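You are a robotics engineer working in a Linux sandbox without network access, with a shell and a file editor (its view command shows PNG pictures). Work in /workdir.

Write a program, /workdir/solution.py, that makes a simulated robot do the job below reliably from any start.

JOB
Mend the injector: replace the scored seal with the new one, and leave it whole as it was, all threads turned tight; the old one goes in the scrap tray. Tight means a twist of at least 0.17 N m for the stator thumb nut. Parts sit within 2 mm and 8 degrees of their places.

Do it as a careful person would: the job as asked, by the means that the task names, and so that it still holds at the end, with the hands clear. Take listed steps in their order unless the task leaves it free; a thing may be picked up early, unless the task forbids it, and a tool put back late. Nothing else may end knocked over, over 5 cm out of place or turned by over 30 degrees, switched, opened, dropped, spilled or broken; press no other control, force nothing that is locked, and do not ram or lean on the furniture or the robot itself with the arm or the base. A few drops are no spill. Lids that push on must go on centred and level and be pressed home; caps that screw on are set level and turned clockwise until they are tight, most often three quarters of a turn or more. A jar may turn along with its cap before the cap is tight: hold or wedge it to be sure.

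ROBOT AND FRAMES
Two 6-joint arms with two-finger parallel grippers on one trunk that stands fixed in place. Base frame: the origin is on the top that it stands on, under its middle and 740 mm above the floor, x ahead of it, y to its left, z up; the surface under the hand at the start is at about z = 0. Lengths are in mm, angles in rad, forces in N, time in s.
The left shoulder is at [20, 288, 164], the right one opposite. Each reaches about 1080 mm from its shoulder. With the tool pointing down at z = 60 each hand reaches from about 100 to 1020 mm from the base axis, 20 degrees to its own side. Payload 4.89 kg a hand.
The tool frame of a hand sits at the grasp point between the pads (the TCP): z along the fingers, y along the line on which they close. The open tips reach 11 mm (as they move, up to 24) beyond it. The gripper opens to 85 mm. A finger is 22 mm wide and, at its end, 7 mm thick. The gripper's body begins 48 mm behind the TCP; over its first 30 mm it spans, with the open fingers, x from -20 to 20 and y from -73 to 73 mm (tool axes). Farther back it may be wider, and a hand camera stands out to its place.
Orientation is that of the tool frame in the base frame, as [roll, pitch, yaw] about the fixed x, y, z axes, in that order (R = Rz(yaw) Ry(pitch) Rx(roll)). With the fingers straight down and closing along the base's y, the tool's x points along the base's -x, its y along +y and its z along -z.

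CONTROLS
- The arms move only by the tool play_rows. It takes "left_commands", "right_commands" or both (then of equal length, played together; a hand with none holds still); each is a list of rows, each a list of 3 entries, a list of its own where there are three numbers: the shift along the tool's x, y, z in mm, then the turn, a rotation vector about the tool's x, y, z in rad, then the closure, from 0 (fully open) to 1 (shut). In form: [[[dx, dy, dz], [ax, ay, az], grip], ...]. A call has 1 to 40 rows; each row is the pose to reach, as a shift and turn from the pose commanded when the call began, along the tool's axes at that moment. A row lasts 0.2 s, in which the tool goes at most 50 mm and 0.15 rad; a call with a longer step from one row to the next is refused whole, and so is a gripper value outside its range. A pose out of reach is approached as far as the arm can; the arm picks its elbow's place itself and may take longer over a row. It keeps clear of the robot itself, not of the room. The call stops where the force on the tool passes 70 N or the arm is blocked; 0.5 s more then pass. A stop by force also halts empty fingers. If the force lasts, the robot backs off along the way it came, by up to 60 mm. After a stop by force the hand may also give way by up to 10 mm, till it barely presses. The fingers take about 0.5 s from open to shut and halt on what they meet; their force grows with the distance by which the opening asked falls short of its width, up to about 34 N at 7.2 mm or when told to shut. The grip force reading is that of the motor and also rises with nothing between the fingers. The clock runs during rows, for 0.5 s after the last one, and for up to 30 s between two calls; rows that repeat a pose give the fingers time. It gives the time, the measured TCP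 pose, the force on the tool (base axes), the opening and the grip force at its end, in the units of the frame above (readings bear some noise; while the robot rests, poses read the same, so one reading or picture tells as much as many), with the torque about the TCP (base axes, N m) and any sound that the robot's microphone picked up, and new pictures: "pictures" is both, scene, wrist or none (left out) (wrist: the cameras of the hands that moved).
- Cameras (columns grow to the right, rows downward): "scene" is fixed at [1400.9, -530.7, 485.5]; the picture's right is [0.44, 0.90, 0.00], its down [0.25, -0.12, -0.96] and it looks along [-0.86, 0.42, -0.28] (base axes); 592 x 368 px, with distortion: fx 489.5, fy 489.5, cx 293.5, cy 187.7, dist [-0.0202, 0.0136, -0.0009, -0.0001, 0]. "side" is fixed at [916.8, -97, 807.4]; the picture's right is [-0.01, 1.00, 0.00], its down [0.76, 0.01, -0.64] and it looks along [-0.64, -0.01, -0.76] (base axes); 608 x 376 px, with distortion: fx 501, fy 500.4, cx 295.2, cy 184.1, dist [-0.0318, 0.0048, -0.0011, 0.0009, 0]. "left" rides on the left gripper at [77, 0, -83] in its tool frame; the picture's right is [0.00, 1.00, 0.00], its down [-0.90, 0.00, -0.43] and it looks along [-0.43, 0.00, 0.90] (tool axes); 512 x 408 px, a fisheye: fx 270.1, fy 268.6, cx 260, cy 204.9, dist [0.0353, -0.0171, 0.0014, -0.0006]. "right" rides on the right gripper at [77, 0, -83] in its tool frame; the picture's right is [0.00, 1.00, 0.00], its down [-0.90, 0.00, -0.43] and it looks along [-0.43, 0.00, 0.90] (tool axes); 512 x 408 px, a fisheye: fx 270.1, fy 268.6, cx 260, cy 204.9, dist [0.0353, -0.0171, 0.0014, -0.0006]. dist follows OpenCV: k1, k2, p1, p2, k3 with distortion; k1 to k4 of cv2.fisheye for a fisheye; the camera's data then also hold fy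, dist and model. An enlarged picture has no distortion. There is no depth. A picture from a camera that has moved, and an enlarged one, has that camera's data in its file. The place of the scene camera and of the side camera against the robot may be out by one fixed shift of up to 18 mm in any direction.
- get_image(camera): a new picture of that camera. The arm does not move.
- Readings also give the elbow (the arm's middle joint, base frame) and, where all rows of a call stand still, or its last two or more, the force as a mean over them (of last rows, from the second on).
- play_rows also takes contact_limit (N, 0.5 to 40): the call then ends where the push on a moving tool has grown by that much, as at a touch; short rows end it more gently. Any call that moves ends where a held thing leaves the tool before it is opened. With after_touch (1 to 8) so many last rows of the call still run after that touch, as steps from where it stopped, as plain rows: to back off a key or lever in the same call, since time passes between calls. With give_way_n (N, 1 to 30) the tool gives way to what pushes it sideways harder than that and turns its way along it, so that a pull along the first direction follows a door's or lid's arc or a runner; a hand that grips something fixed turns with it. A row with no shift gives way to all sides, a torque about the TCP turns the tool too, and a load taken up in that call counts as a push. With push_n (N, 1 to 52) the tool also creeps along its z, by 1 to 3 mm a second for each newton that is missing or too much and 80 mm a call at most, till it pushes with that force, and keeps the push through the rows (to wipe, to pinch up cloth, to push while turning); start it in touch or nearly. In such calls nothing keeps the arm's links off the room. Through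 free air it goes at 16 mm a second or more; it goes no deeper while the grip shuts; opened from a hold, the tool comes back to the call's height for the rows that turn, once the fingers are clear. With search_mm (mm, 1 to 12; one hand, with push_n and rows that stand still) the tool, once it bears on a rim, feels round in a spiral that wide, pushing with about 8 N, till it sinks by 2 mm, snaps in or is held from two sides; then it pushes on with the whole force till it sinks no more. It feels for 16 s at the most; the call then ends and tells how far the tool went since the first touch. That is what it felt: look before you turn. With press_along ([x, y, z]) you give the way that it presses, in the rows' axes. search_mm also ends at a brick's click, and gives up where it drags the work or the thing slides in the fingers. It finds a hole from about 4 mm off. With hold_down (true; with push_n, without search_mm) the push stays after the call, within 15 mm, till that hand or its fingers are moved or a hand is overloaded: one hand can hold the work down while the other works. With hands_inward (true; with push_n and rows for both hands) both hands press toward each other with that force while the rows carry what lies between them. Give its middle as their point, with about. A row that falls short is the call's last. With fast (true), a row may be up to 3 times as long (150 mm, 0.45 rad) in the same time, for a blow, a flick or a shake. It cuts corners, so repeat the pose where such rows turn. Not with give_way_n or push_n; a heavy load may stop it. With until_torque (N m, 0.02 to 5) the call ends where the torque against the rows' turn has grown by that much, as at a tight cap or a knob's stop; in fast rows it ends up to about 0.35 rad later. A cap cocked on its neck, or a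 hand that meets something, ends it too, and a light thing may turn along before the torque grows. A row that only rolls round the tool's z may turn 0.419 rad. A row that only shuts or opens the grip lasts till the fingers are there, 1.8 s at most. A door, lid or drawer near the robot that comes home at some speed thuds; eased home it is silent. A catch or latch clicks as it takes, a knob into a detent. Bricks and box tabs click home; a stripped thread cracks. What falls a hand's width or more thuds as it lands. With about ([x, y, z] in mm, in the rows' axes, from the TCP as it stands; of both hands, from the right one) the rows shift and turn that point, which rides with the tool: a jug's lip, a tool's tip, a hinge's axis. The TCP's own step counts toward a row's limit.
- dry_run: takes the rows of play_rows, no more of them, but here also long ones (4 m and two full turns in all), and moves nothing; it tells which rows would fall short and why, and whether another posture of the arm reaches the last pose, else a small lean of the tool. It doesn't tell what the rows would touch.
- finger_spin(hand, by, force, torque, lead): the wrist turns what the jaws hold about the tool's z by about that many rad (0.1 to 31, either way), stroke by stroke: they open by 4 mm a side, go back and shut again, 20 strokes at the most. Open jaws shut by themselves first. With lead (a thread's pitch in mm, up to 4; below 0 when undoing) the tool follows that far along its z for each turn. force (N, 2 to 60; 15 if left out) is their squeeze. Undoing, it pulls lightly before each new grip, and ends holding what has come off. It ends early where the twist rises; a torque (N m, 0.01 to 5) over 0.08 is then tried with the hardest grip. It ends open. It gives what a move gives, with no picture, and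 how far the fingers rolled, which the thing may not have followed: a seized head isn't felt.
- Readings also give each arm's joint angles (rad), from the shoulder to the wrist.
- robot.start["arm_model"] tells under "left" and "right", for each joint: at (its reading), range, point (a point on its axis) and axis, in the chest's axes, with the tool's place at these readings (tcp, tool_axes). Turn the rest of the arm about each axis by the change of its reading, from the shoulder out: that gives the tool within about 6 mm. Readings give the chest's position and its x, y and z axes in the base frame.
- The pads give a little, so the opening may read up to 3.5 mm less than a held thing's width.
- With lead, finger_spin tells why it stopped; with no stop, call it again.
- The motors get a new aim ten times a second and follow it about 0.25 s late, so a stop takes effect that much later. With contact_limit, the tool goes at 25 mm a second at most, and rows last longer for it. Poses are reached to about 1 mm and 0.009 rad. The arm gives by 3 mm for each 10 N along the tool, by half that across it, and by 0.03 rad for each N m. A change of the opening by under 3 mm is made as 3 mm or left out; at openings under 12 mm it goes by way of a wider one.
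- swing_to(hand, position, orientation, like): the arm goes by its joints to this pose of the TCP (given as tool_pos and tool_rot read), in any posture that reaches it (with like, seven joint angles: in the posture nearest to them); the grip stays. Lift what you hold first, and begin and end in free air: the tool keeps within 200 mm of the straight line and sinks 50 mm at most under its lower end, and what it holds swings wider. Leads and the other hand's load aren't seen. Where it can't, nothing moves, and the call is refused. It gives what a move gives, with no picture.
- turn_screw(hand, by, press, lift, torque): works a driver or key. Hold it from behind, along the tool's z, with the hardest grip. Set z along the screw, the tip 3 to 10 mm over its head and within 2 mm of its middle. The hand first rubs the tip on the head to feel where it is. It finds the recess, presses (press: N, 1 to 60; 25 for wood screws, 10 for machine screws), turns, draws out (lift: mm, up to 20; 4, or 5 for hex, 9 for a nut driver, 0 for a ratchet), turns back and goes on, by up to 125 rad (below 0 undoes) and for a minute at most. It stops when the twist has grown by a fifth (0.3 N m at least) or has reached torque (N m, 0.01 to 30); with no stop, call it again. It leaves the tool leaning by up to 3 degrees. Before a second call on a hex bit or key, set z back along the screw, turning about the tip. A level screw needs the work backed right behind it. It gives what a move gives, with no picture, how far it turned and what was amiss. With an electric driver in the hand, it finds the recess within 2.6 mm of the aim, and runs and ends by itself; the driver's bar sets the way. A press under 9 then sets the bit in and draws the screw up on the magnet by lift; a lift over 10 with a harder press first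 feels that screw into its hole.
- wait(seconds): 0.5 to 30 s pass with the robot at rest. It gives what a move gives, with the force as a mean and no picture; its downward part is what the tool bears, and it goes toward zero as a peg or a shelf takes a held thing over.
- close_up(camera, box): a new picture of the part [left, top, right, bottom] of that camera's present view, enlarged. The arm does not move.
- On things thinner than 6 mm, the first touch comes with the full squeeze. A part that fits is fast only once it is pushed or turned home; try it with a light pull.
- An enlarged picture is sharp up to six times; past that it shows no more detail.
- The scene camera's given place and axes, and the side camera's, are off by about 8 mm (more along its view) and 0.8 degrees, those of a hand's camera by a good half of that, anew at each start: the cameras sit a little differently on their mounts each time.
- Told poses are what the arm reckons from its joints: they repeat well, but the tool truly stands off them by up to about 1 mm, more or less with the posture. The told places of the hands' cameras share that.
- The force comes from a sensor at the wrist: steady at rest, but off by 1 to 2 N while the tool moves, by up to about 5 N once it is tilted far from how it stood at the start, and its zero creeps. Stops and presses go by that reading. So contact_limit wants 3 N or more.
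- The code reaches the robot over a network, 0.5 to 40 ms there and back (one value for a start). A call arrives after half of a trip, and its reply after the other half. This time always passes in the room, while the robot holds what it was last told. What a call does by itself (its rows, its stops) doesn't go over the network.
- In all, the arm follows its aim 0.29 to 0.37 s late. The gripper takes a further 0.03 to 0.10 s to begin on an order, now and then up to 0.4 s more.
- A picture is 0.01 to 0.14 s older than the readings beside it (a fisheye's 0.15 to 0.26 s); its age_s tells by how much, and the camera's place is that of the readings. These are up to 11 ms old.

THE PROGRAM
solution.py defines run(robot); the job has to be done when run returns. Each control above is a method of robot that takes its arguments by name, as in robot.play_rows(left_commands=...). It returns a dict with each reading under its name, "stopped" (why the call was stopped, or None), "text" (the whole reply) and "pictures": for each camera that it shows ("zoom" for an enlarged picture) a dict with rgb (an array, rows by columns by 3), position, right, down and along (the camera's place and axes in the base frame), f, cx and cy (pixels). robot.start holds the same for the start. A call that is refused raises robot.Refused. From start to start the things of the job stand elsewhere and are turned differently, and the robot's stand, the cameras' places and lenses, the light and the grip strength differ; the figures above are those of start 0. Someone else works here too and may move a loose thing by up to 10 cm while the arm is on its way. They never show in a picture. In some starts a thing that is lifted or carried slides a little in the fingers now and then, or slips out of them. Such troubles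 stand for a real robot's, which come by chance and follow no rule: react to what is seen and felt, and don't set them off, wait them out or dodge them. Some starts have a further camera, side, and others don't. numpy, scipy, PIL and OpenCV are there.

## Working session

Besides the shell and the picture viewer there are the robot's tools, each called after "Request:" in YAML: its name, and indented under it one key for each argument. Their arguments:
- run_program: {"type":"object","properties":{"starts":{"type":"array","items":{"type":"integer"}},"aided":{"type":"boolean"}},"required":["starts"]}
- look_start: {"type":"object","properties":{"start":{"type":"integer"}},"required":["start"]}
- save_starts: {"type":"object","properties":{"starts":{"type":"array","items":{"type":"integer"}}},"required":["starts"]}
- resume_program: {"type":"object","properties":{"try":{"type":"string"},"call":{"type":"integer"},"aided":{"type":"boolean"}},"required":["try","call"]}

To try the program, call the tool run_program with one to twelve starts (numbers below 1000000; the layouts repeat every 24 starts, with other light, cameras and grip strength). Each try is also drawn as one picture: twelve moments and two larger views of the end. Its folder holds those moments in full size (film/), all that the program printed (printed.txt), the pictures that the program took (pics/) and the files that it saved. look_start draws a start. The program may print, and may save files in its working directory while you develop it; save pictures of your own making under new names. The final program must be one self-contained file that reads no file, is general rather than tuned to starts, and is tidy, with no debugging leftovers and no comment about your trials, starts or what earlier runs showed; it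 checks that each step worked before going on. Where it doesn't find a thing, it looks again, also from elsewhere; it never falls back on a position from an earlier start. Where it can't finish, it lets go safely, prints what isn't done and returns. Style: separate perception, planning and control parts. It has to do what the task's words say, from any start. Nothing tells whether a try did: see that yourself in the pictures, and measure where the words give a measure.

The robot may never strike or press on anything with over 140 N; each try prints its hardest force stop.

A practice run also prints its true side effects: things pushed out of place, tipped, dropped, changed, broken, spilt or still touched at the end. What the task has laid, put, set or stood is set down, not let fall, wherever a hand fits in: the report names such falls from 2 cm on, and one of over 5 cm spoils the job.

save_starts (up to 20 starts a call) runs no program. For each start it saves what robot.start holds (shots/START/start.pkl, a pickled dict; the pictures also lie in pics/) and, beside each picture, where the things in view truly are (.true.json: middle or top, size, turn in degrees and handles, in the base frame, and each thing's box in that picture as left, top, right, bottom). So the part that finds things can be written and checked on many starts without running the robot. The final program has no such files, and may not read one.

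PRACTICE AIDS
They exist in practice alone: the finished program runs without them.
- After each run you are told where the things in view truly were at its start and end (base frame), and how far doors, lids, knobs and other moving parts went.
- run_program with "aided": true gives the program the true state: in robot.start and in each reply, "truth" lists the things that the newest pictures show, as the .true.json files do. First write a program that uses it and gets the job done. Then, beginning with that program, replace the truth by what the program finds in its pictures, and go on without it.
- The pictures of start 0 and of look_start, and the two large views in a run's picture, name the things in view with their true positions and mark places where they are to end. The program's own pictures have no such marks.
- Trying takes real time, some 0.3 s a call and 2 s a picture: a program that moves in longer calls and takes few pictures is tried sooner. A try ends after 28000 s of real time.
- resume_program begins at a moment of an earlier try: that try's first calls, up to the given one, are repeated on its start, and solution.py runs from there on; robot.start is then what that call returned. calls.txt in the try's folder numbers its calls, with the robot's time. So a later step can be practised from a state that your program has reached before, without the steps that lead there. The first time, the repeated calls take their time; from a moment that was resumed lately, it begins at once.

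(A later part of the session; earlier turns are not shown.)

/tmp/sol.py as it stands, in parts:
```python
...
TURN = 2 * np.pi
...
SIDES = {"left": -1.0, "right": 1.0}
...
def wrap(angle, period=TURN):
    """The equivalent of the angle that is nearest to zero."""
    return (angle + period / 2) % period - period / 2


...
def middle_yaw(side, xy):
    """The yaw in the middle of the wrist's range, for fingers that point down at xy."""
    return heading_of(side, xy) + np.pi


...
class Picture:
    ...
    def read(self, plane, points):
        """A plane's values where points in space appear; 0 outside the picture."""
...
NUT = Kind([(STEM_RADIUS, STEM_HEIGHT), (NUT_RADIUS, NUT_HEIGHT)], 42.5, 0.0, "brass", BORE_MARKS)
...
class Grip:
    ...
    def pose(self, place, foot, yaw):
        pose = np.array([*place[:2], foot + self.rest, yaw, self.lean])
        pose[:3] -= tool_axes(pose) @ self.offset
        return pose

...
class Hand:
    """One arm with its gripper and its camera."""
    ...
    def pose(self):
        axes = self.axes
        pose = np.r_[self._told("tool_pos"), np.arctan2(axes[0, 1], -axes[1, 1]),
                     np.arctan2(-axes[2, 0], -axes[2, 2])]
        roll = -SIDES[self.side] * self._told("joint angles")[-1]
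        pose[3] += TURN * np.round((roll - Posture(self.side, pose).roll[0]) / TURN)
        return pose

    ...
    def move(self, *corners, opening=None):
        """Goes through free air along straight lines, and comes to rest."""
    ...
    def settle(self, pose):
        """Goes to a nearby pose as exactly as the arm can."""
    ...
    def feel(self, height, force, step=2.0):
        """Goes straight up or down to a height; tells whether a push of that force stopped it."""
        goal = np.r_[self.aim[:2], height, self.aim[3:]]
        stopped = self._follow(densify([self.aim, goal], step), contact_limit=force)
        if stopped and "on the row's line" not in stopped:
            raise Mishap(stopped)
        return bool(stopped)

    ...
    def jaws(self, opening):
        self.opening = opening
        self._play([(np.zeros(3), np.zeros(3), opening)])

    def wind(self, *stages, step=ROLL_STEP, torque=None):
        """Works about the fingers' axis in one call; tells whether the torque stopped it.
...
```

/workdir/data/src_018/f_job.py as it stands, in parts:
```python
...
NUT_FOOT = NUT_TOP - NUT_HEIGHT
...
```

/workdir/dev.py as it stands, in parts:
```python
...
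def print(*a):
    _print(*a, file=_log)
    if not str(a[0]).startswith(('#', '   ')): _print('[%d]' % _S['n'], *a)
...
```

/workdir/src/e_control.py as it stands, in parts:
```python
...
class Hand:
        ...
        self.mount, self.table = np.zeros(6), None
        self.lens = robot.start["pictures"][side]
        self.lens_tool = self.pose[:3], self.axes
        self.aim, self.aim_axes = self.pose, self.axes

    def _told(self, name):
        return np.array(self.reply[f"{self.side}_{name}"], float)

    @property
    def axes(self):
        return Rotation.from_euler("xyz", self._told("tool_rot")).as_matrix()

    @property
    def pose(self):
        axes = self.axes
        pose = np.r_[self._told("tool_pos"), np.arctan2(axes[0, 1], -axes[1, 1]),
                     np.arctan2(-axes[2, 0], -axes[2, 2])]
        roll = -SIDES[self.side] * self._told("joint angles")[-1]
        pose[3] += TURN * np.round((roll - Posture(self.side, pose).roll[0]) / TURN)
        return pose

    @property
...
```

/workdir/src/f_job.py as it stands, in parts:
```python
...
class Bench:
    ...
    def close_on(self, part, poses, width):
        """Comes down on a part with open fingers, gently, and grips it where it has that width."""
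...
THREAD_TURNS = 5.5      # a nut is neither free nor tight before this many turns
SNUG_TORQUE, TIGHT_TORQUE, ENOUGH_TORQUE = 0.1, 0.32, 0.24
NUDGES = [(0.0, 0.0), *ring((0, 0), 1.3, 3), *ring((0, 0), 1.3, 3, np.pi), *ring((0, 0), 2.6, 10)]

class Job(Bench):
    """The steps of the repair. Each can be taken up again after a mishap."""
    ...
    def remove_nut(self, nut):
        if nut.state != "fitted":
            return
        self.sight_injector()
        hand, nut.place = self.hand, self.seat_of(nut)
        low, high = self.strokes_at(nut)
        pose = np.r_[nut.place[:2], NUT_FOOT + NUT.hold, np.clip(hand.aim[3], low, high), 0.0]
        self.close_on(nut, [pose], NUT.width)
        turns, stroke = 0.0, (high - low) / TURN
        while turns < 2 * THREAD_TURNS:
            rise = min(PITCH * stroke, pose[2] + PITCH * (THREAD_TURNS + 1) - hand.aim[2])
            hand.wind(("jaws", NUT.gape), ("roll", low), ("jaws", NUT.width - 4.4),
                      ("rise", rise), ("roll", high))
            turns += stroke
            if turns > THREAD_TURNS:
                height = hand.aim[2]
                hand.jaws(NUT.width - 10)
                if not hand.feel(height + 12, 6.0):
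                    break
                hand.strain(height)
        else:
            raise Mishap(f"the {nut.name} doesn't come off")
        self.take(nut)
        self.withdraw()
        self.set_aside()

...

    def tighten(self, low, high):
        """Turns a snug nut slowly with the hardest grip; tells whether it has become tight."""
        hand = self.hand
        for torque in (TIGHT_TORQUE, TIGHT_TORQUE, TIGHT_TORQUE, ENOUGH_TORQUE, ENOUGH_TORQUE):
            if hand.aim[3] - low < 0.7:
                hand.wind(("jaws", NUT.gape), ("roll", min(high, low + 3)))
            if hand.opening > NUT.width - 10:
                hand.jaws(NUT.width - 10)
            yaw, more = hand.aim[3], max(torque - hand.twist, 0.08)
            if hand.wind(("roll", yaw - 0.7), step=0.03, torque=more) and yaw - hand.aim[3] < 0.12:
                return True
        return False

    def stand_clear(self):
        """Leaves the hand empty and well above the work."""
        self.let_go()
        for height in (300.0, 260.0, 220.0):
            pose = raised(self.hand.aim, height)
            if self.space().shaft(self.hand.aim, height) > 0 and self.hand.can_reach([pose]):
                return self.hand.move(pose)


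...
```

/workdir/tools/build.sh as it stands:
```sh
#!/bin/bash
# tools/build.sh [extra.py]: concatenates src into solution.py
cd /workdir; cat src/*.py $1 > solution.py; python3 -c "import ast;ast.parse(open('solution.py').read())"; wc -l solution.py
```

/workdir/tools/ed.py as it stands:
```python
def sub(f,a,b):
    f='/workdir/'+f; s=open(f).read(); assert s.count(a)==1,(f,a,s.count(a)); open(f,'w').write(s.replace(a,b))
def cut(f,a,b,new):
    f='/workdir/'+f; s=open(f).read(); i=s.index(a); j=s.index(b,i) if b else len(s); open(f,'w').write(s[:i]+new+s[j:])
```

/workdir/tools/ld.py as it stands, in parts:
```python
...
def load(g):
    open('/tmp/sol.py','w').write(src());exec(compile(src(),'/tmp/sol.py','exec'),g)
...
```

```bash
cd /workdir && for r in 37 46 47 32 41; do echo == $r; grep -E "tighten|wind<fit_nut.*torque" runs/021_start$r/log.txt | sed -E 's/ F \[[^]]*\]//; s/stopped in (row [0-9]+).*torque grew/\1 TORQUE/' | cut -c1-130; done
```

```text
== 37
#267 568 r wind<fit_nut [131.1, 66.6, 127.5] -124 Tz -0.1 w 23.1 17.6 row 21 TORQUE by the amount asked; the commanded pose is now
#268 569 r jaws<tighten<fit_nut [131.1, 66.6, 127.5] -124 Tz 0.0 w 23.1 34.2 
#269 574 r wind<tighten<fit_nut [131.1, 66.7, 127.4] -136 Tz -0.03 w 23.1 34.3 row 9 TORQUE by the amount asked; the commanded pos
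#270 574 r wind<tighten<fit_nut [131.1, 66.7, 127.4] -138 Tz -0.21 w 23.1 35.3 row 3 TORQUE by the amount asked; the commanded pos
#313 676 r wind<fit_nut [154.2, 20.0, 126.9] -136 Tz 0.0 w 23.9 17.7 row 23 TORQUE by the amount asked; the commanded pose is now 
#314 677 r jaws<tighten<fit_nut [154.2, 20.0, 126.9] -134 Tz -0.02 w 23.9 34.3 
#315 684 r wind<tighten<fit_nut [153.2, 19.7, 126.8] -166 Tz -0.17 w 23.1 33.3 row 20 TORQUE by the amount asked; the commanded po
#316 685 r wind<tighten<fit_nut [153.2, 19.7, 126.8] -167 Tz -0.22 w 23.1 32.9 row 3 TORQUE by the amount asked; the commanded pos
#357 782 r wind<fit_nut [183.0, 63.0, 126.7] -148 Tz -0.15 w 23.1 17.6 row 24 TORQUE by the amount asked; the commanded pose is no
#358 783 r jaws<tighten<fit_nut [183.0, 63.0, 126.7] -147 Tz -0.12 w 23.1 34.2 
#359 784 r wind<tighten<fit_nut [183.0, 63.0, 126.7] -151 Tz -0.12 w 23.1 34.4 row 3 TORQUE by the amount asked; the commanded pos
== 46
#317 651 r wind<fit_nut [107.8, 9.7, 126.9] -146 Tz -0.09 w 23.0 19.9 row 24 TORQUE by the amount asked; the commanded pose is now
#318 652 r jaws<tighten<fit_nut [107.8, 9.7, 126.9] -146 Tz 0.03 w 23.0 39.4 
#319 656 r wind<tighten<fit_nut [107.6, 9.6, 126.9] -165 Tz -0.1 w 23.8 40.0 row 13 TORQUE by the amount asked; the commanded pose
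#320 657 r wind<tighten<fit_nut [107.6, 9.6, 126.9] -166 Tz -0.12 w 23.0 39.7 row 3 TORQUE by the amount asked; the commanded pose
#363 758 r wind<fit_nut [157.8, -5.3, 126.8] -155 Tz -0.1 w 23.0 20.7 row 24 TORQUE by the amount asked; the commanded pose is now
#364 759 r jaws<tighten<fit_nut [157.8, -5.3, 126.8] -154 Tz 0.01 w 23.0 39.4 
#365 763 r wind<tighten<fit_nut [157.7, -5.5, 126.7] -167 Tz -0.08 w 23.0 39.7 row 9 TORQUE by the amount asked; the commanded pos
#366 764 r wind<tighten<fit_nut [157.7, -5.5, 126.7] -167 Tz -0.15 w 23.0 39.9 row 3 TORQUE by the amount asked; the commanded pos
#409 866 r wind<fit_nut [145.4, 44.6, 127.1] -131 Tz -0.09 w 23.0 19.9 row 21 TORQUE by the amount asked; the commanded pose is no
#410 867 r jaws<tighten<fit_nut [145.4, 44.6, 127.1] -131 Tz -0.03 w 23.0 39.5 
#411 871 r wind<tighten<fit_nut [145.3, 44.7, 127.1] -141 Tz -0.15 w 23.0 39.4 row 8 TORQUE by the amount asked; the commanded pos
#412 872 r wind<tighten<fit_nut [145.3, 44.7, 127.0] -142 Tz -0.19 w 23.0 39.9 row 3 TORQUE by the amount asked; the commanded pos
== 47
#253 522 r wind<fit_nut [247.4, -108.1, 126.7] -162 Tz -0.12 w 23.0 18.8 row 23 TORQUE by the amount asked; the commanded pose is 
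#254 522 r jaws<tighten<fit_nut [247.4, -108.1, 126.7] -162 Tz -0.06 w 23.0 36.8 
#255 526 r wind<tighten<fit_nut [247.4, -108.1, 126.7] -171 Tz -0.11 w 23.0 36.2 row 7 TORQUE by the amount asked; the commanded p
#256 527 r wind<tighten<fit_nut [247.4, -108.1, 126.6] -172 Tz -0.23 w 23.0 36.5 row 3 TORQUE by the amount asked; the commanded p
#358 714 r wind<fit_nut [195.3, -108.9, 126.9] -148 Tz -0.13 w 23.0 18.5 row 21 TORQUE by the amount asked; the commanded pose is 
#359 715 r jaws<tighten<fit_nut [195.3, -108.9, 127.0] -148 Tz 0.04 w 23.0 36.7 
#360 720 r wind<tighten<fit_nut [195.0, -109.0, 126.9] -169 Tz -0.04 w 23.7 37.0 row 14 TORQUE by the amount asked; the commanded 
#361 721 r wind<tighten<fit_nut [195.0, -109.0, 126.9] -169 Tz -0.08 w 23.7 37.6 row 3 TORQUE by the amount asked; the commanded p
#403 815 r wind<fit_nut [222.4, -153.4, 126.8] -163 Tz -0.22 w 23.0 18.2 row 22 TORQUE by the amount asked; the commanded pose is 
#404 816 r jaws<tighten<fit_nut [222.4, -153.4, 126.8] -163 Tz -0.13 w 23.0 37.1 
#405 817 r wind<tighten<fit_nut [222.4, -153.4, 126.8] -163 Tz -0.12 w 23.0 36.5 row 3 TORQUE by the amount asked; the commanded p
== 32
#287 596 l wind<fit_nut [298.1, -100.4, 126.4] 97 Tz -0.08 w 23.1 20.2 row 24 TORQUE by the amount asked; the commanded pose is no
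#288 598 l jaws<tighten<fit_nut [298.2, -100.4, 126.4] 98 Tz 0.03 w 23.1 40.4 
#289 603 l wind<tighten<fit_nut [298.1, -100.4, 126.3] 79 Tz -0.1 w 23.1 39.8 row 13 TORQUE by the amount asked; the commanded pos
#290 604 l wind<tighten<fit_nut [298.1, -100.4, 126.3] 79 Tz -0.12 w 23.1 41.3 row 3 TORQUE by the amount asked; the commanded pos
#333 703 l wind<fit_nut [249.5, -81.7, 127.3] 103 Tz -0.1 w 23.1 20.6 row 23 TORQUE by the amount asked; the commanded pose is now
#334 704 l jaws<tighten<fit_nut [249.5, -81.7, 127.4] 104 Tz -0.03 w 23.1 40.9 
#335 707 l wind<tighten<fit_nut [249.5, -81.7, 127.3] 95 Tz -0.08 w 23.1 40.9 row 6 TORQUE by the amount asked; the commanded pose
#336 708 l wind<tighten<fit_nut [249.5, -81.7, 127.3] 94 Tz -0.2 w 23.1 40.5 row 3 TORQUE by the amount asked; the commanded pose 
#379 809 l wind<fit_nut [258.1, -133.1, 126.9] 89 Tz -0.17 w 23.1 22.3 row 24 TORQUE by the amount asked; the commanded pose is no
#380 810 l jaws<tighten<fit_nut [258.1, -133.1, 126.9] 89 Tz -0.02 w 23.1 40.3 
#381 813 l wind<tighten<fit_nut [258.1, -133.0, 126.9] 83 Tz -0.08 w 23.1 40.2 row 5 TORQUE by the amount asked; the commanded pos
== 41
#280 582 r wind<fit_nut [270.4, -120.7, 127.0] -173 Tz -0.16 w 23.2 18.0 row 24 TORQUE by the amount asked; the commanded pose is 
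#281 582 r jaws<tighten<fit_nut [270.4, -120.8, 127.0] -173 Tz 0.15 w 23.2 35.3 
#282 592 r wind<tighten<fit_nut [270.6, -121.0, 126.9] 147 Tz 0.13 w 23.6 36.9 
#283 598 r wind<tighten<fit_nut [270.3, -120.6, 126.7] 107 Tz 0.27 w 23.2 36.2 
#284 604 r wind<tighten<fit_nut [270.5, -120.5, 126.6] 67 Tz 0.29 w 23.6 36.5 
#285 606 r wind<tighten<fit_nut [270.5, -120.5, 127.0] -139 Tz 0.0 w 33.6 0.1 
#286 608 r jaws<tighten<fit_nut [270.6, -120.6, 127.1] -139 Tz 0.12 w 23.6 32.5 
#287 613 r wind<tighten<fit_nut [270.7, -120.7, 127.0] -167 Tz -0.1 w 23.2 32.1 row 18 TORQUE by the amount asked; the commanded p
#288 614 r wind<tighten<fit_nut [270.7, -120.7, 127.0] -168 Tz -0.11 w 23.6 32.2 row 2 TORQUE by the amount asked; the commanded p
#328 705 r wind<fit_nut [218.5, -122.8, 126.6] -158 Tz -0.06 w 23.2 18.0 row 21 TORQUE by the amount asked; the commanded pose is 
#329 706 r jaws<tighten<fit_nut [218.5, -122.8, 126.7] -158 Tz 0.02 w 23.2 35.5 
#330 711 r wind<tighten<fit_nut [218.5, -122.9, 126.6] -176 Tz -0.14 w 23.2 36.0 row 12 TORQUE by the amount asked; the commanded 
#331 712 r wind<tighten<fit_nut [218.5, -122.9, 126.6] -177 Tz -0.15 w 23.2 36.0 row 3 TORQUE by the amount asked; the commanded p
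#372 807 r wind<fit_nut [245.6, -166.9, 127.0] 180 Tz -0.15 w 23.2 17.7 row 24 TORQUE by the amount asked; the commanded pose is n
#373 808 r jaws<tighten<fit_nut [245.5, -166.9, 127.0] -180 Tz 0.03 w 23.2 35.7 
#374 812 r wind<tighten<fit_nut [245.6, -166.8, 127.0] 168 Tz -0.2 w 23.2 35.7 row 9 TORQUE by the amount asked; the commanded pos
#375 813 r wind<tighten<fit_nut [245.6, -166.8, 127.0] 168 Tz -0.14 w 23.2 35.8 row 3 TORQUE by the amount asked; the commanded po
```

```bash
cd /workdir && tail -3 runs/021_start41/calls.txt | cut -c1-200; tail -1 runs/021_start46/calls.txt | cut -c1-100; tail -1 runs/021_start47/calls.txt | cut -c1-100
python3 -c "
import json;d=json.load(open('/workdir/shots/0/pics/000_side.true.json'));print(str(d)[:700])" 2>/dev/null || ls shots/0 shots/0/pics
cat > probe.py <<'E'

def run(robot):
    np.set_printoptions(precision=2, suppress=True)
    robot.start["pictures"] = {s: robot.get_image(camera=s)["pictures"][s] for s in SIDES}
    hands = [Hand(robot, s) for s in SIDES]
    hand = min(hands, key=lambda h: h.pose[2]); hand.jaws(34.0)
    def nuts():
        t = robot.get_image(camera=hand.side)["truth"]
        t = t if isinstance(t, list) else t.get("things", t)
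        return [x for x in t if 'nut' in x['name']]
    N = nuts(); print(N)
    key = [k for k in N[0] if 'turn' in k][0]
    for n in N:
        xy = np.array(n['middle'][:2])
        def angle():
            c = [m[key] for m in nuts() if np.linalg.norm(np.array(m['middle'][:2]) - xy) < 8]
            return c[0] if c else None
        mid = middle_yaw(hand.side, xy); yaw = mid + wrap(np.radians(n[key]) + OFF - mid, TURN / 12)
        hand.move(np.r_[xy, 190, yaw, 0]); hand.settle(np.r_[xy, 142, yaw, 0]); hand.feel(126.5, 8.0)
        for thr in (0.17, 0.21, 0.25, 0.29):
            t0 = hand.twist; hand.jaws(14.0); t1 = hand.twist; w = hand.width
            trip = hand.wind(("roll", yaw + 0.2), step=0.01, torque=max(thr + (t1 - t0), 0.05))
            print('nut', xy, 'thr', thr, 'zero %.2f grip %.2f w %.1f' % (t0, t1, w), 'held' if trip else 'GAVE', 'hand %.1f deg' % np.degrees(hand.aim[3] - yaw), 'nut', n[key], '->', angle())
            hand.wind(("jaws", 34.0), ("roll", yaw))
            if not trip: break
        hand.move(np.r_[xy, 190, yaw, 0])
OFF = np.radians(15)
E
tools/build.sh probe.py; for r in 46 47 32; do grep -E "wind<tighten" runs/021_start$r/log.txt | cut -c1-110 | awk '{print $8,$16}' | tr '\n' ';'; echo; done
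```

```text
383 821.0 s play_rows
384 821.0 s dry_run
385 822.8 s play_rows
422 882.2 s play_rows
415 826.6 s play_rows
{'time_s': 0.0, 'things': [{'name': 'new seal', 'centre': [217.0, 36.0, 4.0], 'size': [32.0, 32.0, 9.0], 'yaw': 21.0, 'tilt': 0, 'foot_top_z': [0.0, 9.0], 'box': [356, 167, 371, 181]}, {'name': 'valve stator', 'centre': [317.0, -105.0, 81.0], 'size': [78.0, 78.0, 38.0], 'yaw': 142.0, 'tilt': 0, 'foot_top_z': [62.0, 100.0], 'box': [275, 170, 317, 209]}, {'name': 'stator thumb nut', 'centre': [299.0, -128.0, 99.0], 'size': [24.0, 24.0, 30.0], 'yaw': 142.0, 'tilt': 0, 'foot_top_z': [84.0, 114.0], 'box': [277, 162, 289, 180]}, {'name': 'stator thumb nut', 'centre': [347.0, -109.0, 99.0], 'size': [24.0, 24.0, 30.0], 'yaw': 142.0, 'tilt': 0, 'foot_top_z': [84.0, 114.0], 'box': [287, 182, 300, 201]
2005 solution.py
-165 23.8;-166 23.0;-167 23.0;-167 23.0;-141 23.0;-142 23.0;
-171 23.0;-172 23.0;-169 23.7;-169 23.7;-163 23.0;
79 23.1;79 23.1;95 23.1;94 23.1;83 23.1;
```

```bash
cd /workdir && sed -i "s/'middle'/'centre'/g; s/key = \[k for k in N\[0\] if 'turn' in k\]\[0\]/key = 'yaw'/; s/N = nuts(); print(N)/N = nuts()/" probe.py && tools/build.sh probe.py
```

```text
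2005 solution.py
```

Request:
resume_program:
  try: "021_start41"
  call: 385
  aided: true

```text
start 41: the program ran to its end; ended at 894 s after 45 calls; force stops 0; side effects: none; picture: runs/022_start41/film.png
truly, at the start (base frame, mm): new seal middle [359.0, -243.0, 4.0], turned 135.0 degrees; valve stator middle [245.0, -137.0, 81.0], turned -58.0 degrees; stator thumb nut middle [271.0, -121.0, 99.0], turned -58.0 degrees; stator thumb nut middle [219.0, -123.0, 99.0], turned -58.0 degrees; stator thumb nut middle [246.0, -167.0, 99.0], turned -58.0 degrees; scrap top [119.0, 44.0, 4.0], turned -58.0 degrees; leaflet middle [551.0, -17.0, 133.0], turned -68.0 degrees; injector body middle [245.0, -137.0, 49.0], turned -58.0 degrees
truly, at the end (base frame, mm): new seal middle [245.0, -137.0, 71.0], turned 63.0 degrees; valve stator middle [244.0, -137.0, 81.0], turned -57.0 degrees; stator thumb nut middle [270.0, -121.0, 99.0], turned 68.0 degrees; stator thumb nut middle [218.0, -123.0, 99.0], turned 89.0 degrees; stator thumb nut middle [246.0, -167.0, 99.0], turned 73.0 degrees; scored seal middle [118.0, 40.0, 8.0], turned 70.0 degrees; scrap top [119.0, 44.0, 4.0], turned -58.0 degrees; injector body middle [245.0, -137.0, 49.0], turned -58.0 degrees; scrap tray middle [119.0, 44.0, 13.0], turned -58.0 degrees; leaflet middle [551.0, -17.0, 133.0], turned -68.0 degrees
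nut [ 270. -121.] thr 0.17 zero -0.02 grip -0.07 w 23.2 held hand 2.5 deg nut 61.0 -> 61.0
nut [ 270. -121.] thr 0.21 zero -0.00 grip -0.00 w 23.2 held hand 0.4 deg nut 61.0 -> 61.0
nut [ 270. -121.] thr 0.25 zero -0.00 grip -0.00 w 23.2 held hand 1.4 deg nut 61.0 -> 62.0
nut [ 270. -121.] thr 0.29 zero -0.01 grip 0.05 w 23.2 GAVE hand 11.5 deg nut 61.0 -> 68.0
nut [ 218. -123.] thr 0.17 zero -0.02 grip -0.00 w 23.2 held hand 0.1 deg nut 81.0 -> 81.0
nut [ 218. -123.] thr 0.21 zero -0.01 grip 0.06 w 23.2 GAVE hand 11.5 deg nut 81.0 -> 89.0
nut [ 246. -167.] thr 0.17 zero -0.02 grip 0.06 w 23.2 GAVE hand 11.5 deg nut 65.0 -> 73.0
```

```bash
cd /workdir && python3 - <<'E'
s=open('probe.py').read()
i=s.index("        for thr in (0.17"); j=s.index("        hand.move(np.r_[xy, 190, yaw, 0])\nOFF")
s=s[:i]+'''        hand.jaws(14.0); hand.wind(("roll", yaw + 0.7), step=0.05); a = angle(); print('nut', xy, 'job', n[key], 'loosened', a)
        for thr in (0.06, 0.1, 0.15, 0.2, 0.25, 0.3, 0.35, 0.4, 0.45, 0.5):
            y = yaw + np.radians(a - n[key]); hand.wind(("jaws", 34.0), ("roll", y))
            t0 = hand.twist; hand.jaws(14.0); t1 = hand.twist; hand.jaws(14.0); t2 = hand.twist; w = hand.width
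            trip = hand.wind(("roll", y - (0.6 if thr < 0.07 else 0.3)), step=0.018 if thr < 0.07 else 0.01, torque=thr); a = angle()
            print('  thr', thr, 'zero %.2f grip %.2f %.2f end %.2f' % (t0, t1, t2, hand.twist), 'trip' if trip else 'NONE', 'hand %.1f' % np.degrees(hand.aim[3] - y), 'nut', a - n[key])
            if not trip and thr > 0.1: break
        hand.jaws(34.0)
'''+s[j:]
open('probe.py','w').write(s)
E
tools/build.sh probe.py
```

```text
2007 solution.py
```

Request:
resume_program:
  try: "021_start41"
  call: 385
  aided: true

```text
start 41: the program ran to its end; ended at 1043 s after 146 calls; force stops 0; side effects: none; picture: runs/023_start41/film.png
truly, at the start (base frame, mm): new seal middle [359.0, -243.0, 4.0], turned 135.0 degrees; valve stator middle [245.0, -137.0, 81.0], turned -58.0 degrees; stator thumb nut middle [271.0, -121.0, 99.0], turned -58.0 degrees; stator thumb nut middle [219.0, -123.0, 99.0], turned -58.0 degrees; stator thumb nut middle [246.0, -167.0, 99.0], turned -58.0 degrees; scrap top [119.0, 44.0, 4.0], turned -58.0 degrees; leaflet middle [551.0, -17.0, 133.0], turned -68.0 degrees; injector body middle [245.0, -137.0, 49.0], turned -58.0 degrees
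truly, at the end (base frame, mm): valve stator middle [244.0, -137.0, 81.0], turned -58.0 degrees; stator thumb nut middle [270.0, -121.0, 99.0], turned 59.0 degrees; stator thumb nut middle [218.0, -123.0, 99.0], turned 77.0 degrees; stator thumb nut middle [245.0, -167.0, 99.0], turned 63.0 degrees; scored seal middle [118.0, 40.0, 8.0], turned 70.0 degrees; scrap top [119.0, 44.0, 4.0], turned -58.0 degrees; injector body middle [244.0, -137.0, 49.0], turned -58.0 degrees; scrap tray middle [119.0, 44.0, 13.0], turned -58.0 degrees; leaflet middle [551.0, -17.0, 133.0], turned -68.0 degrees
nut [ 270. -121.] job 61.0 loosened 62.0
  thr 0.06 zero -0.01 grip -0.13 0.11 end 0.19 trip hand -0.8 nut 1.0
  thr 0.1 zero -0.01 grip -0.16 0.12 end -0.01 trip hand 0.2 nut 1.0
  thr 0.15 zero -0.01 grip 0.11 0.04 end 0.19 trip hand -0.5 nut 1.0
  thr 0.2 zero -0.01 grip -0.11 -0.05 end -0.04 trip hand -0.8 nut 1.0
  thr 0.25 zero -0.01 grip 0.11 -0.07 end 0.06 trip hand -0.3 nut 1.0
  thr 0.3 zero -0.01 grip -0.09 0.10 end 0.10 trip hand -3.7 nut 1.0
  thr 0.35 zero -0.02 grip 0.12 0.07 end -0.13 trip hand -3.5 nut 0.0
  thr 0.4 zero -0.01 grip -0.01 0.13 end 0.02 trip hand -4.0 nut -1.0
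  thr 0.45 zero -0.00 grip -0.11 0.19 end -0.24 NONE hand -17.2 nut -2.0
nut [ 218. -123.] job 81.0 loosened 120.0
  thr 0.06 zero -0.01 grip -0.01 -0.01 end 0.05 trip hand -21.4 nut 17.0
  thr 0.1 zero -0.00 grip 0.01 0.03 end -0.07 trip hand -2.0 nut 15.0
  thr 0.15 zero -0.01 grip -0.10 -0.00 end -0.01 trip hand -3.2 nut 12.0
  thr 0.2 zero -0.01 grip -0.13 -0.13 end -0.05 trip hand -8.2 nut 5.0
  thr 0.25 zero -0.00 grip -0.02 -0.13 end 0.05 trip hand -9.7 nut 0.0
  thr 0.3 zero -0.00 grip -0.00 -0.13 end 0.11 trip hand -2.7 nut -1.0
  thr 0.35 zero -0.01 grip 0.02 -0.09 end -0.09 NONE hand -17.2 nut -4.0
nut [ 246. -167.] job 65.0 loosened 104.0
  thr 0.06 zero -0.00 grip -0.01 -0.01 end -0.01 trip hand -24.1 nut 15.0
  thr 0.1 zero 0.01 grip 0.05 -0.08 end 0.08 trip hand -1.4 nut 13.0
  thr 0.15 zero -0.02 grip -0.01 0.05 end 0.02 trip hand -3.2 nut 10.0
  thr 0.2 zero -0.01 grip -0.14 -0.15 end 0.02 trip hand -5.9 nut 5.0
  thr 0.25 zero -0.01 grip -0.20 0.13 end -0.08 trip hand -1.0 nut 5.0
  thr 0.3 zero -0.03 grip 0.15 -0.19 end -0.09 trip hand -3.4 nut 2.0
  thr 0.35 zero -0.02 grip -0.02 -0.03 end -0.12 NONE hand -17.2 nut -2.0
```

```bash
cd /workdir; python3 - <<'E'
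import sys; sys.path.insert(0,'tools')
from ed import *
s=open('src/f_job.py').read()
old=s[s.index("    def tighten("):s.index("    def stand_clear")]
cut('src/f_job.py',"    def tighten(","    def stand_clear",'''    def tighten(self, low, high):
        """Turns a snug nut with the hardest grip till it has twice withstood the torque.

        Each push begins with open jaws, so that the torque is counted from zero.
        """
        hand, withstood = self.hand, 0
        for torque in 4 * [TIGHT_TORQUE] + 4 * [ENOUGH_TORQUE]:
            yaw = hand.aim[3] if hand.aim[3] - low > 0.6 else min(hand.aim[3] + TURN / 4, high)
            hand.wind(("jaws", NUT.gape), ("roll", yaw))
            stopped = hand.wind(("jaws", NUT.width - 10), ("roll", yaw - TURN / 12),
                                step=0.02, torque=torque)
            withstood = withstood + 1 if stopped and yaw - hand.aim[3] < 0.12 else 0
            if withstood == 2:
                return True
        return False

''')
sub('src/f_job.py','0.1, 0.32, 0.24','0.1, 0.3, 0.25')
sub('src/e_control.py','''    @property
    def twist(self):
        """The torque with which the hand turns what it holds clockwise."""
        return -self._told("wrist_torque")[2]

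''','')
p=open('probe.py').read()
i=p.index("        hand.jaws(14.0); hand.wind((\"roll\", yaw + 0.7)"); j=p.index("        hand.move(np.r_[xy, 190, yaw, 0])\nOFF")
p=p[:i]+'''        a0 = n[key]; low, high = mid - 2.5, mid + 2.5; yaw = yaw - TURN / 6
        def rel(): return float(wrap(angle() - a0, 360))
        def loosen(by):
            for k in range(4):
                a = rel(); y = yaw + np.radians(a)
                if a > 25: break
                hand.wind(("jaws", 34.0), ("roll", y), ("jaws", 14.0)); hand.wind(("roll", y + 0.25), step=0.01); hand.wind(("roll", y + by), step=0.1)
        job = type('J', (), dict(hand=hand))
        for k in range(6):
            loosen(1.0 + 0.37 * k); y = hand.aim[3] + 0.09 * k
            hand.wind(("jaws", 34.0), ("roll", min(y, high)), ("jaws", NUT.width - 4.4))
            hand.wind(("roll", low), step=0.16, torque=SNUG_TORQUE); s = rel(); LOG.clear()
            ok = (Job.tighten if k % 3 else Old.tighten)(job, low, high); L = list(LOG); hand.jaws(34.0)
            print(xy, 'new' if k % 3 else 'old', 'snug', s, ok, 'end', rel(), *L)
        loosen(0.7); out = []
        for thr in (0.06, 0.1, 0.15, 0.2, 0.25, 0.3, 0.4, 0.5, 3, 3):
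            y = yaw + np.radians(rel()); hand.wind(("jaws", 34.0), ("roll", y))
            trip = hand.wind(("jaws", 14.0), ("roll", y - (0.6 if thr < 0.07 or thr > 1 else 0.3)), step=0.018 if thr < 0.07 or thr > 1 else 0.01, torque=thr)
            out.append('%s:%d%s%s' % (thr, rel(), '' if trip else 'N', 'CRACK' * ('crack' in hand.reply['text'])))
        hand.jaws(34.0); print('curve', *out)
'''+p[j:]
p=p.replace("    for n in N:","    for n in N[:2]:")
p+='''
Hand.twist = property(lambda s: -s._told("wrist_torque")[2])
LOG = []; _w = Hand.wind
def _wind(s, *a, **k):
    y = s.aim[3]; r = _w(s, *a, **k)
    if k.get('torque'): LOG.append('%.0f%s/%.1f' % (np.degrees(y - s.aim[3]), 'T' if r else '-', s.width))
    return r
Hand.wind = _wind
class Old:
'''+old.replace('TIGHT_TORQUE','0.32').replace('ENOUGH_TORQUE','0.24')
open('probe2.py','w').write(p)
E
tools/build.sh probe2.py
```

```text
2039 solution.py
```

Request:
resume_program:
  try: "021_start41"
  call: 385
  aided: true

```text
start 41: the program ran to its end; ended at 1363 s after 282 calls; force stops 0; side effects: none; picture: runs/024_start41/film.png
truly, at the start (base frame, mm): new seal middle [359.0, -243.0, 4.0], turned 135.0 degrees; valve stator middle [245.0, -137.0, 81.0], turned -58.0 degrees; stator thumb nut middle [271.0, -121.0, 99.0], turned -58.0 degrees; stator thumb nut middle [219.0, -123.0, 99.0], turned -58.0 degrees; stator thumb nut middle [246.0, -167.0, 99.0], turned -58.0 degrees; scrap top [119.0, 44.0, 4.0], turned -58.0 degrees; leaflet middle [551.0, -17.0, 133.0], turned -68.0 degrees; injector body middle [245.0, -137.0, 49.0], turned -58.0 degrees
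truly, at the end (base frame, mm): valve stator middle [243.0, -137.0, 81.0], turned -56.0 degrees; stator thumb nut middle [269.0, -121.0, 99.0], turned 63.0 degrees; stator thumb nut middle [217.0, -124.0, 99.0], turned 76.0 degrees; stator thumb nut middle [245.0, -167.0, 99.0], turned 66.0 degrees; scored seal middle [118.0, 40.0, 8.0], turned 70.0 degrees; scrap top [119.0, 44.0, 4.0], turned -58.0 degrees; injector body middle [243.0, -137.0, 49.0], turned -57.0 degrees; scrap tray middle [119.0, 44.0, 13.0], turned -58.0 degrees; leaflet middle [551.0, -17.0, 133.0], turned -68.0 degrees
[ 270. -121.] old snug 22.0 True end 8.0 15T/23.2 1T/23.2
[ 270. -121.] new snug 20.0 True end 12.0 9T/23.2 1T/23.2 0T/23.2
[ 270. -121.] new snug 22.0 True end 11.0 10T/23.2 3T/23.2 0T/23.2
[ 270. -121.] old snug 22.0 True end 16.0 6T/23.2
[ 270. -121.] new snug 17.0 True end 13.0 6T/23.2 2T/23.2
[ 270. -121.] new snug 32.0 True end 11.0 25T/23.2 2T/23.2 0T/23.2
curve 0.06:27 0.1:25 0.15:21 0.2:19 0.25:15 0.3:12 0.4:8 0.5:3N 3:1N 3:0N
[ 218. -123.] old snug 14.0 True end -2.0 18T/23.2 0T/23.2
[ 218. -123.] new snug 10.0 True end 3.0 8T/23.2 1T/23.2 1T/23.2
[ 218. -123.] new snug 10.0 True end 3.0 7T/23.2 1T/23.2 0T/23.2
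[ 218. -123.] old snug 21.0 True end -1.0 32T/23.2 0T/23.2
[ 218. -123.] new snug 9.0 True end 3.0 5T/23.6 1T/23.2
[ 218. -123.] new snug 6.0 True end 4.0 4T/23.2 1T/23.2
curve 0.06:18 0.1:15 0.15:12 0.2:10 0.25:7 0.3:5 0.4:0 0.5:-3N 3:-4N 3:-5N
```

Request:
resume_program:
  try: "021_start43"
  call: 605
  aided: true

```text
start 43: the program ran to its end; ended at 1685 s after 278 calls; force stops 0; side effects: none; picture: runs/025_start43/film.png
truly, at the start (base frame, mm): new seal middle [8.0, 194.0, 4.0], turned 31.0 degrees; valve stator middle [164.0, 184.0, 81.0], turned -123.0 degrees; stator thumb nut middle [189.0, 168.0, 99.0], turned -123.0 degrees; stator thumb nut middle [165.0, 214.0, 99.0], turned -123.0 degrees; stator thumb nut middle [137.0, 170.0, 99.0], turned -123.0 degrees; scrap top [275.0, 374.0, 4.0], turned -123.0 degrees; leaflet middle [445.0, 89.0, 133.0], turned -137.0 degrees; amber bottle middle [709.0, 308.0, 50.0], turned -132.0 degrees; injector body middle [164.0, 184.0, 49.0], turned -123.0 degrees
truly, at the end (base frame, mm): new seal middle [164.0, 183.0, 71.0], turned -123.0 degrees; valve stator middle [164.0, 183.0, 81.0], turned -123.0 degrees; stator thumb nut middle [189.0, 167.0, 99.0], turned 29.0 degrees; stator thumb nut middle [166.0, 213.0, 99.0], turned -16.0 degrees; stator thumb nut middle [137.0, 170.0, 99.0], turned -2.0 degrees; scored seal middle [279.0, 375.0, 8.0], turned -116.0 degrees; scrap top [275.0, 374.0, 4.0], turned -123.0 degrees; injector body middle [164.0, 183.0, 49.0], turned -123.0 degrees; scrap tray middle [275.0, 374.0, 13.0], turned -123.0 degrees; leaflet middle [445.0, 89.0, 133.0], turned -137.0 degrees
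[189. 168.] old snug 19.0 True end 9.0 12T/23.3 1T/23.3
[189. 168.] new snug 20.0 True end 8.0 13T/23.3 1T/23.3 0T/23.3
[189. 168.] new snug 14.0 True end 8.0 8T/23.3 1T/23.3 1T/23.3
[189. 168.] old snug 16.0 True end 9.0 7T/23.3 1T/23.3
[189. 168.] new snug 18.0 True end 8.0 9T/23.5 1T/23.5 0T/23.5
[189. 168.] new snug 16.0 True end 7.0 7T/23.5 -0T/23.5 1T/23.5
curve 0.06:22 0.1:20 0.15:18 0.2:15 0.25:12 0.3:9 0.4:4 0.5:1N 3:0N 3:-2N
[165. 214.] old snug 2.0 True end 0.0 4T/23.3
[165. 214.] new snug 5.0 True end -5.0 10T/23.3 1T/23.3 1T/23.3
[165. 214.] new snug 4.0 True end -4.0 10T/23.3 1T/23.3 1T/23.3
[165. 214.] old snug 6.0 True end 0.0 6T/23.3
[165. 214.] new snug 2.0 True end -4.0 6T/23.3 1T/23.3
[165. 214.] new snug 0.0 True end -3.0 5T/23.3 1T/23.3
curve 0.06:10 0.1:7 0.15:5 0.2:2 0.25:-1 0.3:-3 0.4:-7 0.5:-11N 3:-12N 3:-14N
```

```bash
cd /workdir; python3 - <<'E'
import sys; sys.path.insert(0,'tools')
from ed import *
sub('src/f_job.py','for torque in 4 * [TIGHT_TORQUE] + 4 * [ENOUGH_TORQUE]:','for torque in np.linspace(TIGHT_TORQUE, ENOUGH_TORQUE, 8):')
sub('src/f_job.py','0.1, 0.3, 0.25','0.1, 0.38, 0.25')
sub('src/f_job.py','''        Each push begins with open jaws, so that the torque is counted from zero.
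''','''        Each push begins with open jaws, so that the torque is counted from zero, and asks for
        a little less than the last, in case the fingers slip.
''')
sub('src/f_job.py','''        pose = np.r_[nut.place[:2], NUT_FOOT + NUT.hold, np.clip(hand.aim[3], low, high), 0.0]
        self.close_on(nut, [pose], NUT.width)
''','''        yaw = np.clip(hand.aim[3], low, high - PUSH)
        pose = np.r_[nut.place[:2], NUT_FOOT + NUT.hold, yaw, 0.0]
        self.close_on(nut, [pose], NUT.width)
        hand.wind(("roll", yaw + PUSH), step=PUSH_STEP)
''')
sub('src/f_job.py','''            yaw = hand.aim[3] if hand.aim[3] - low > 0.6 else min(hand.aim[3] + TURN / 4, high)
            hand.wind(("jaws", NUT.gape), ("roll", yaw))
            stopped = hand.wind(("jaws", NUT.width - 10), ("roll", yaw - TURN / 12),
                                step=0.02, torque=torque)
''','''            yaw = hand.aim[3] if hand.aim[3] > low + PUSH else min(hand.aim[3] + TURN / 4, high)
            hand.wind(("jaws", NUT.gape), ("roll", yaw))
            stopped = hand.wind(("jaws", NUT.width - 10), ("roll", yaw - PUSH),
                                step=PUSH_STEP, torque=torque)
''')
sub('src/f_job.py','''NUDGES = ''','''PUSH, PUSH_STEP = TURN / 12, 0.02   # a slow turn with the hardest grip, and its rows
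NUDGES = ''')
E
python3 tools/faults.py '{40:[nutdown(1,75,0,0.28),stdown(80),olddown(70),newpick(60),nutmate(2,152)],39:[oldlift(112)],42:[nutway(1),newway(),oldway()]}'; python3 tools/lint.py
```

```text
2049 solution.py
unused globals []
unused members []
unknown members {'STEP'}
```

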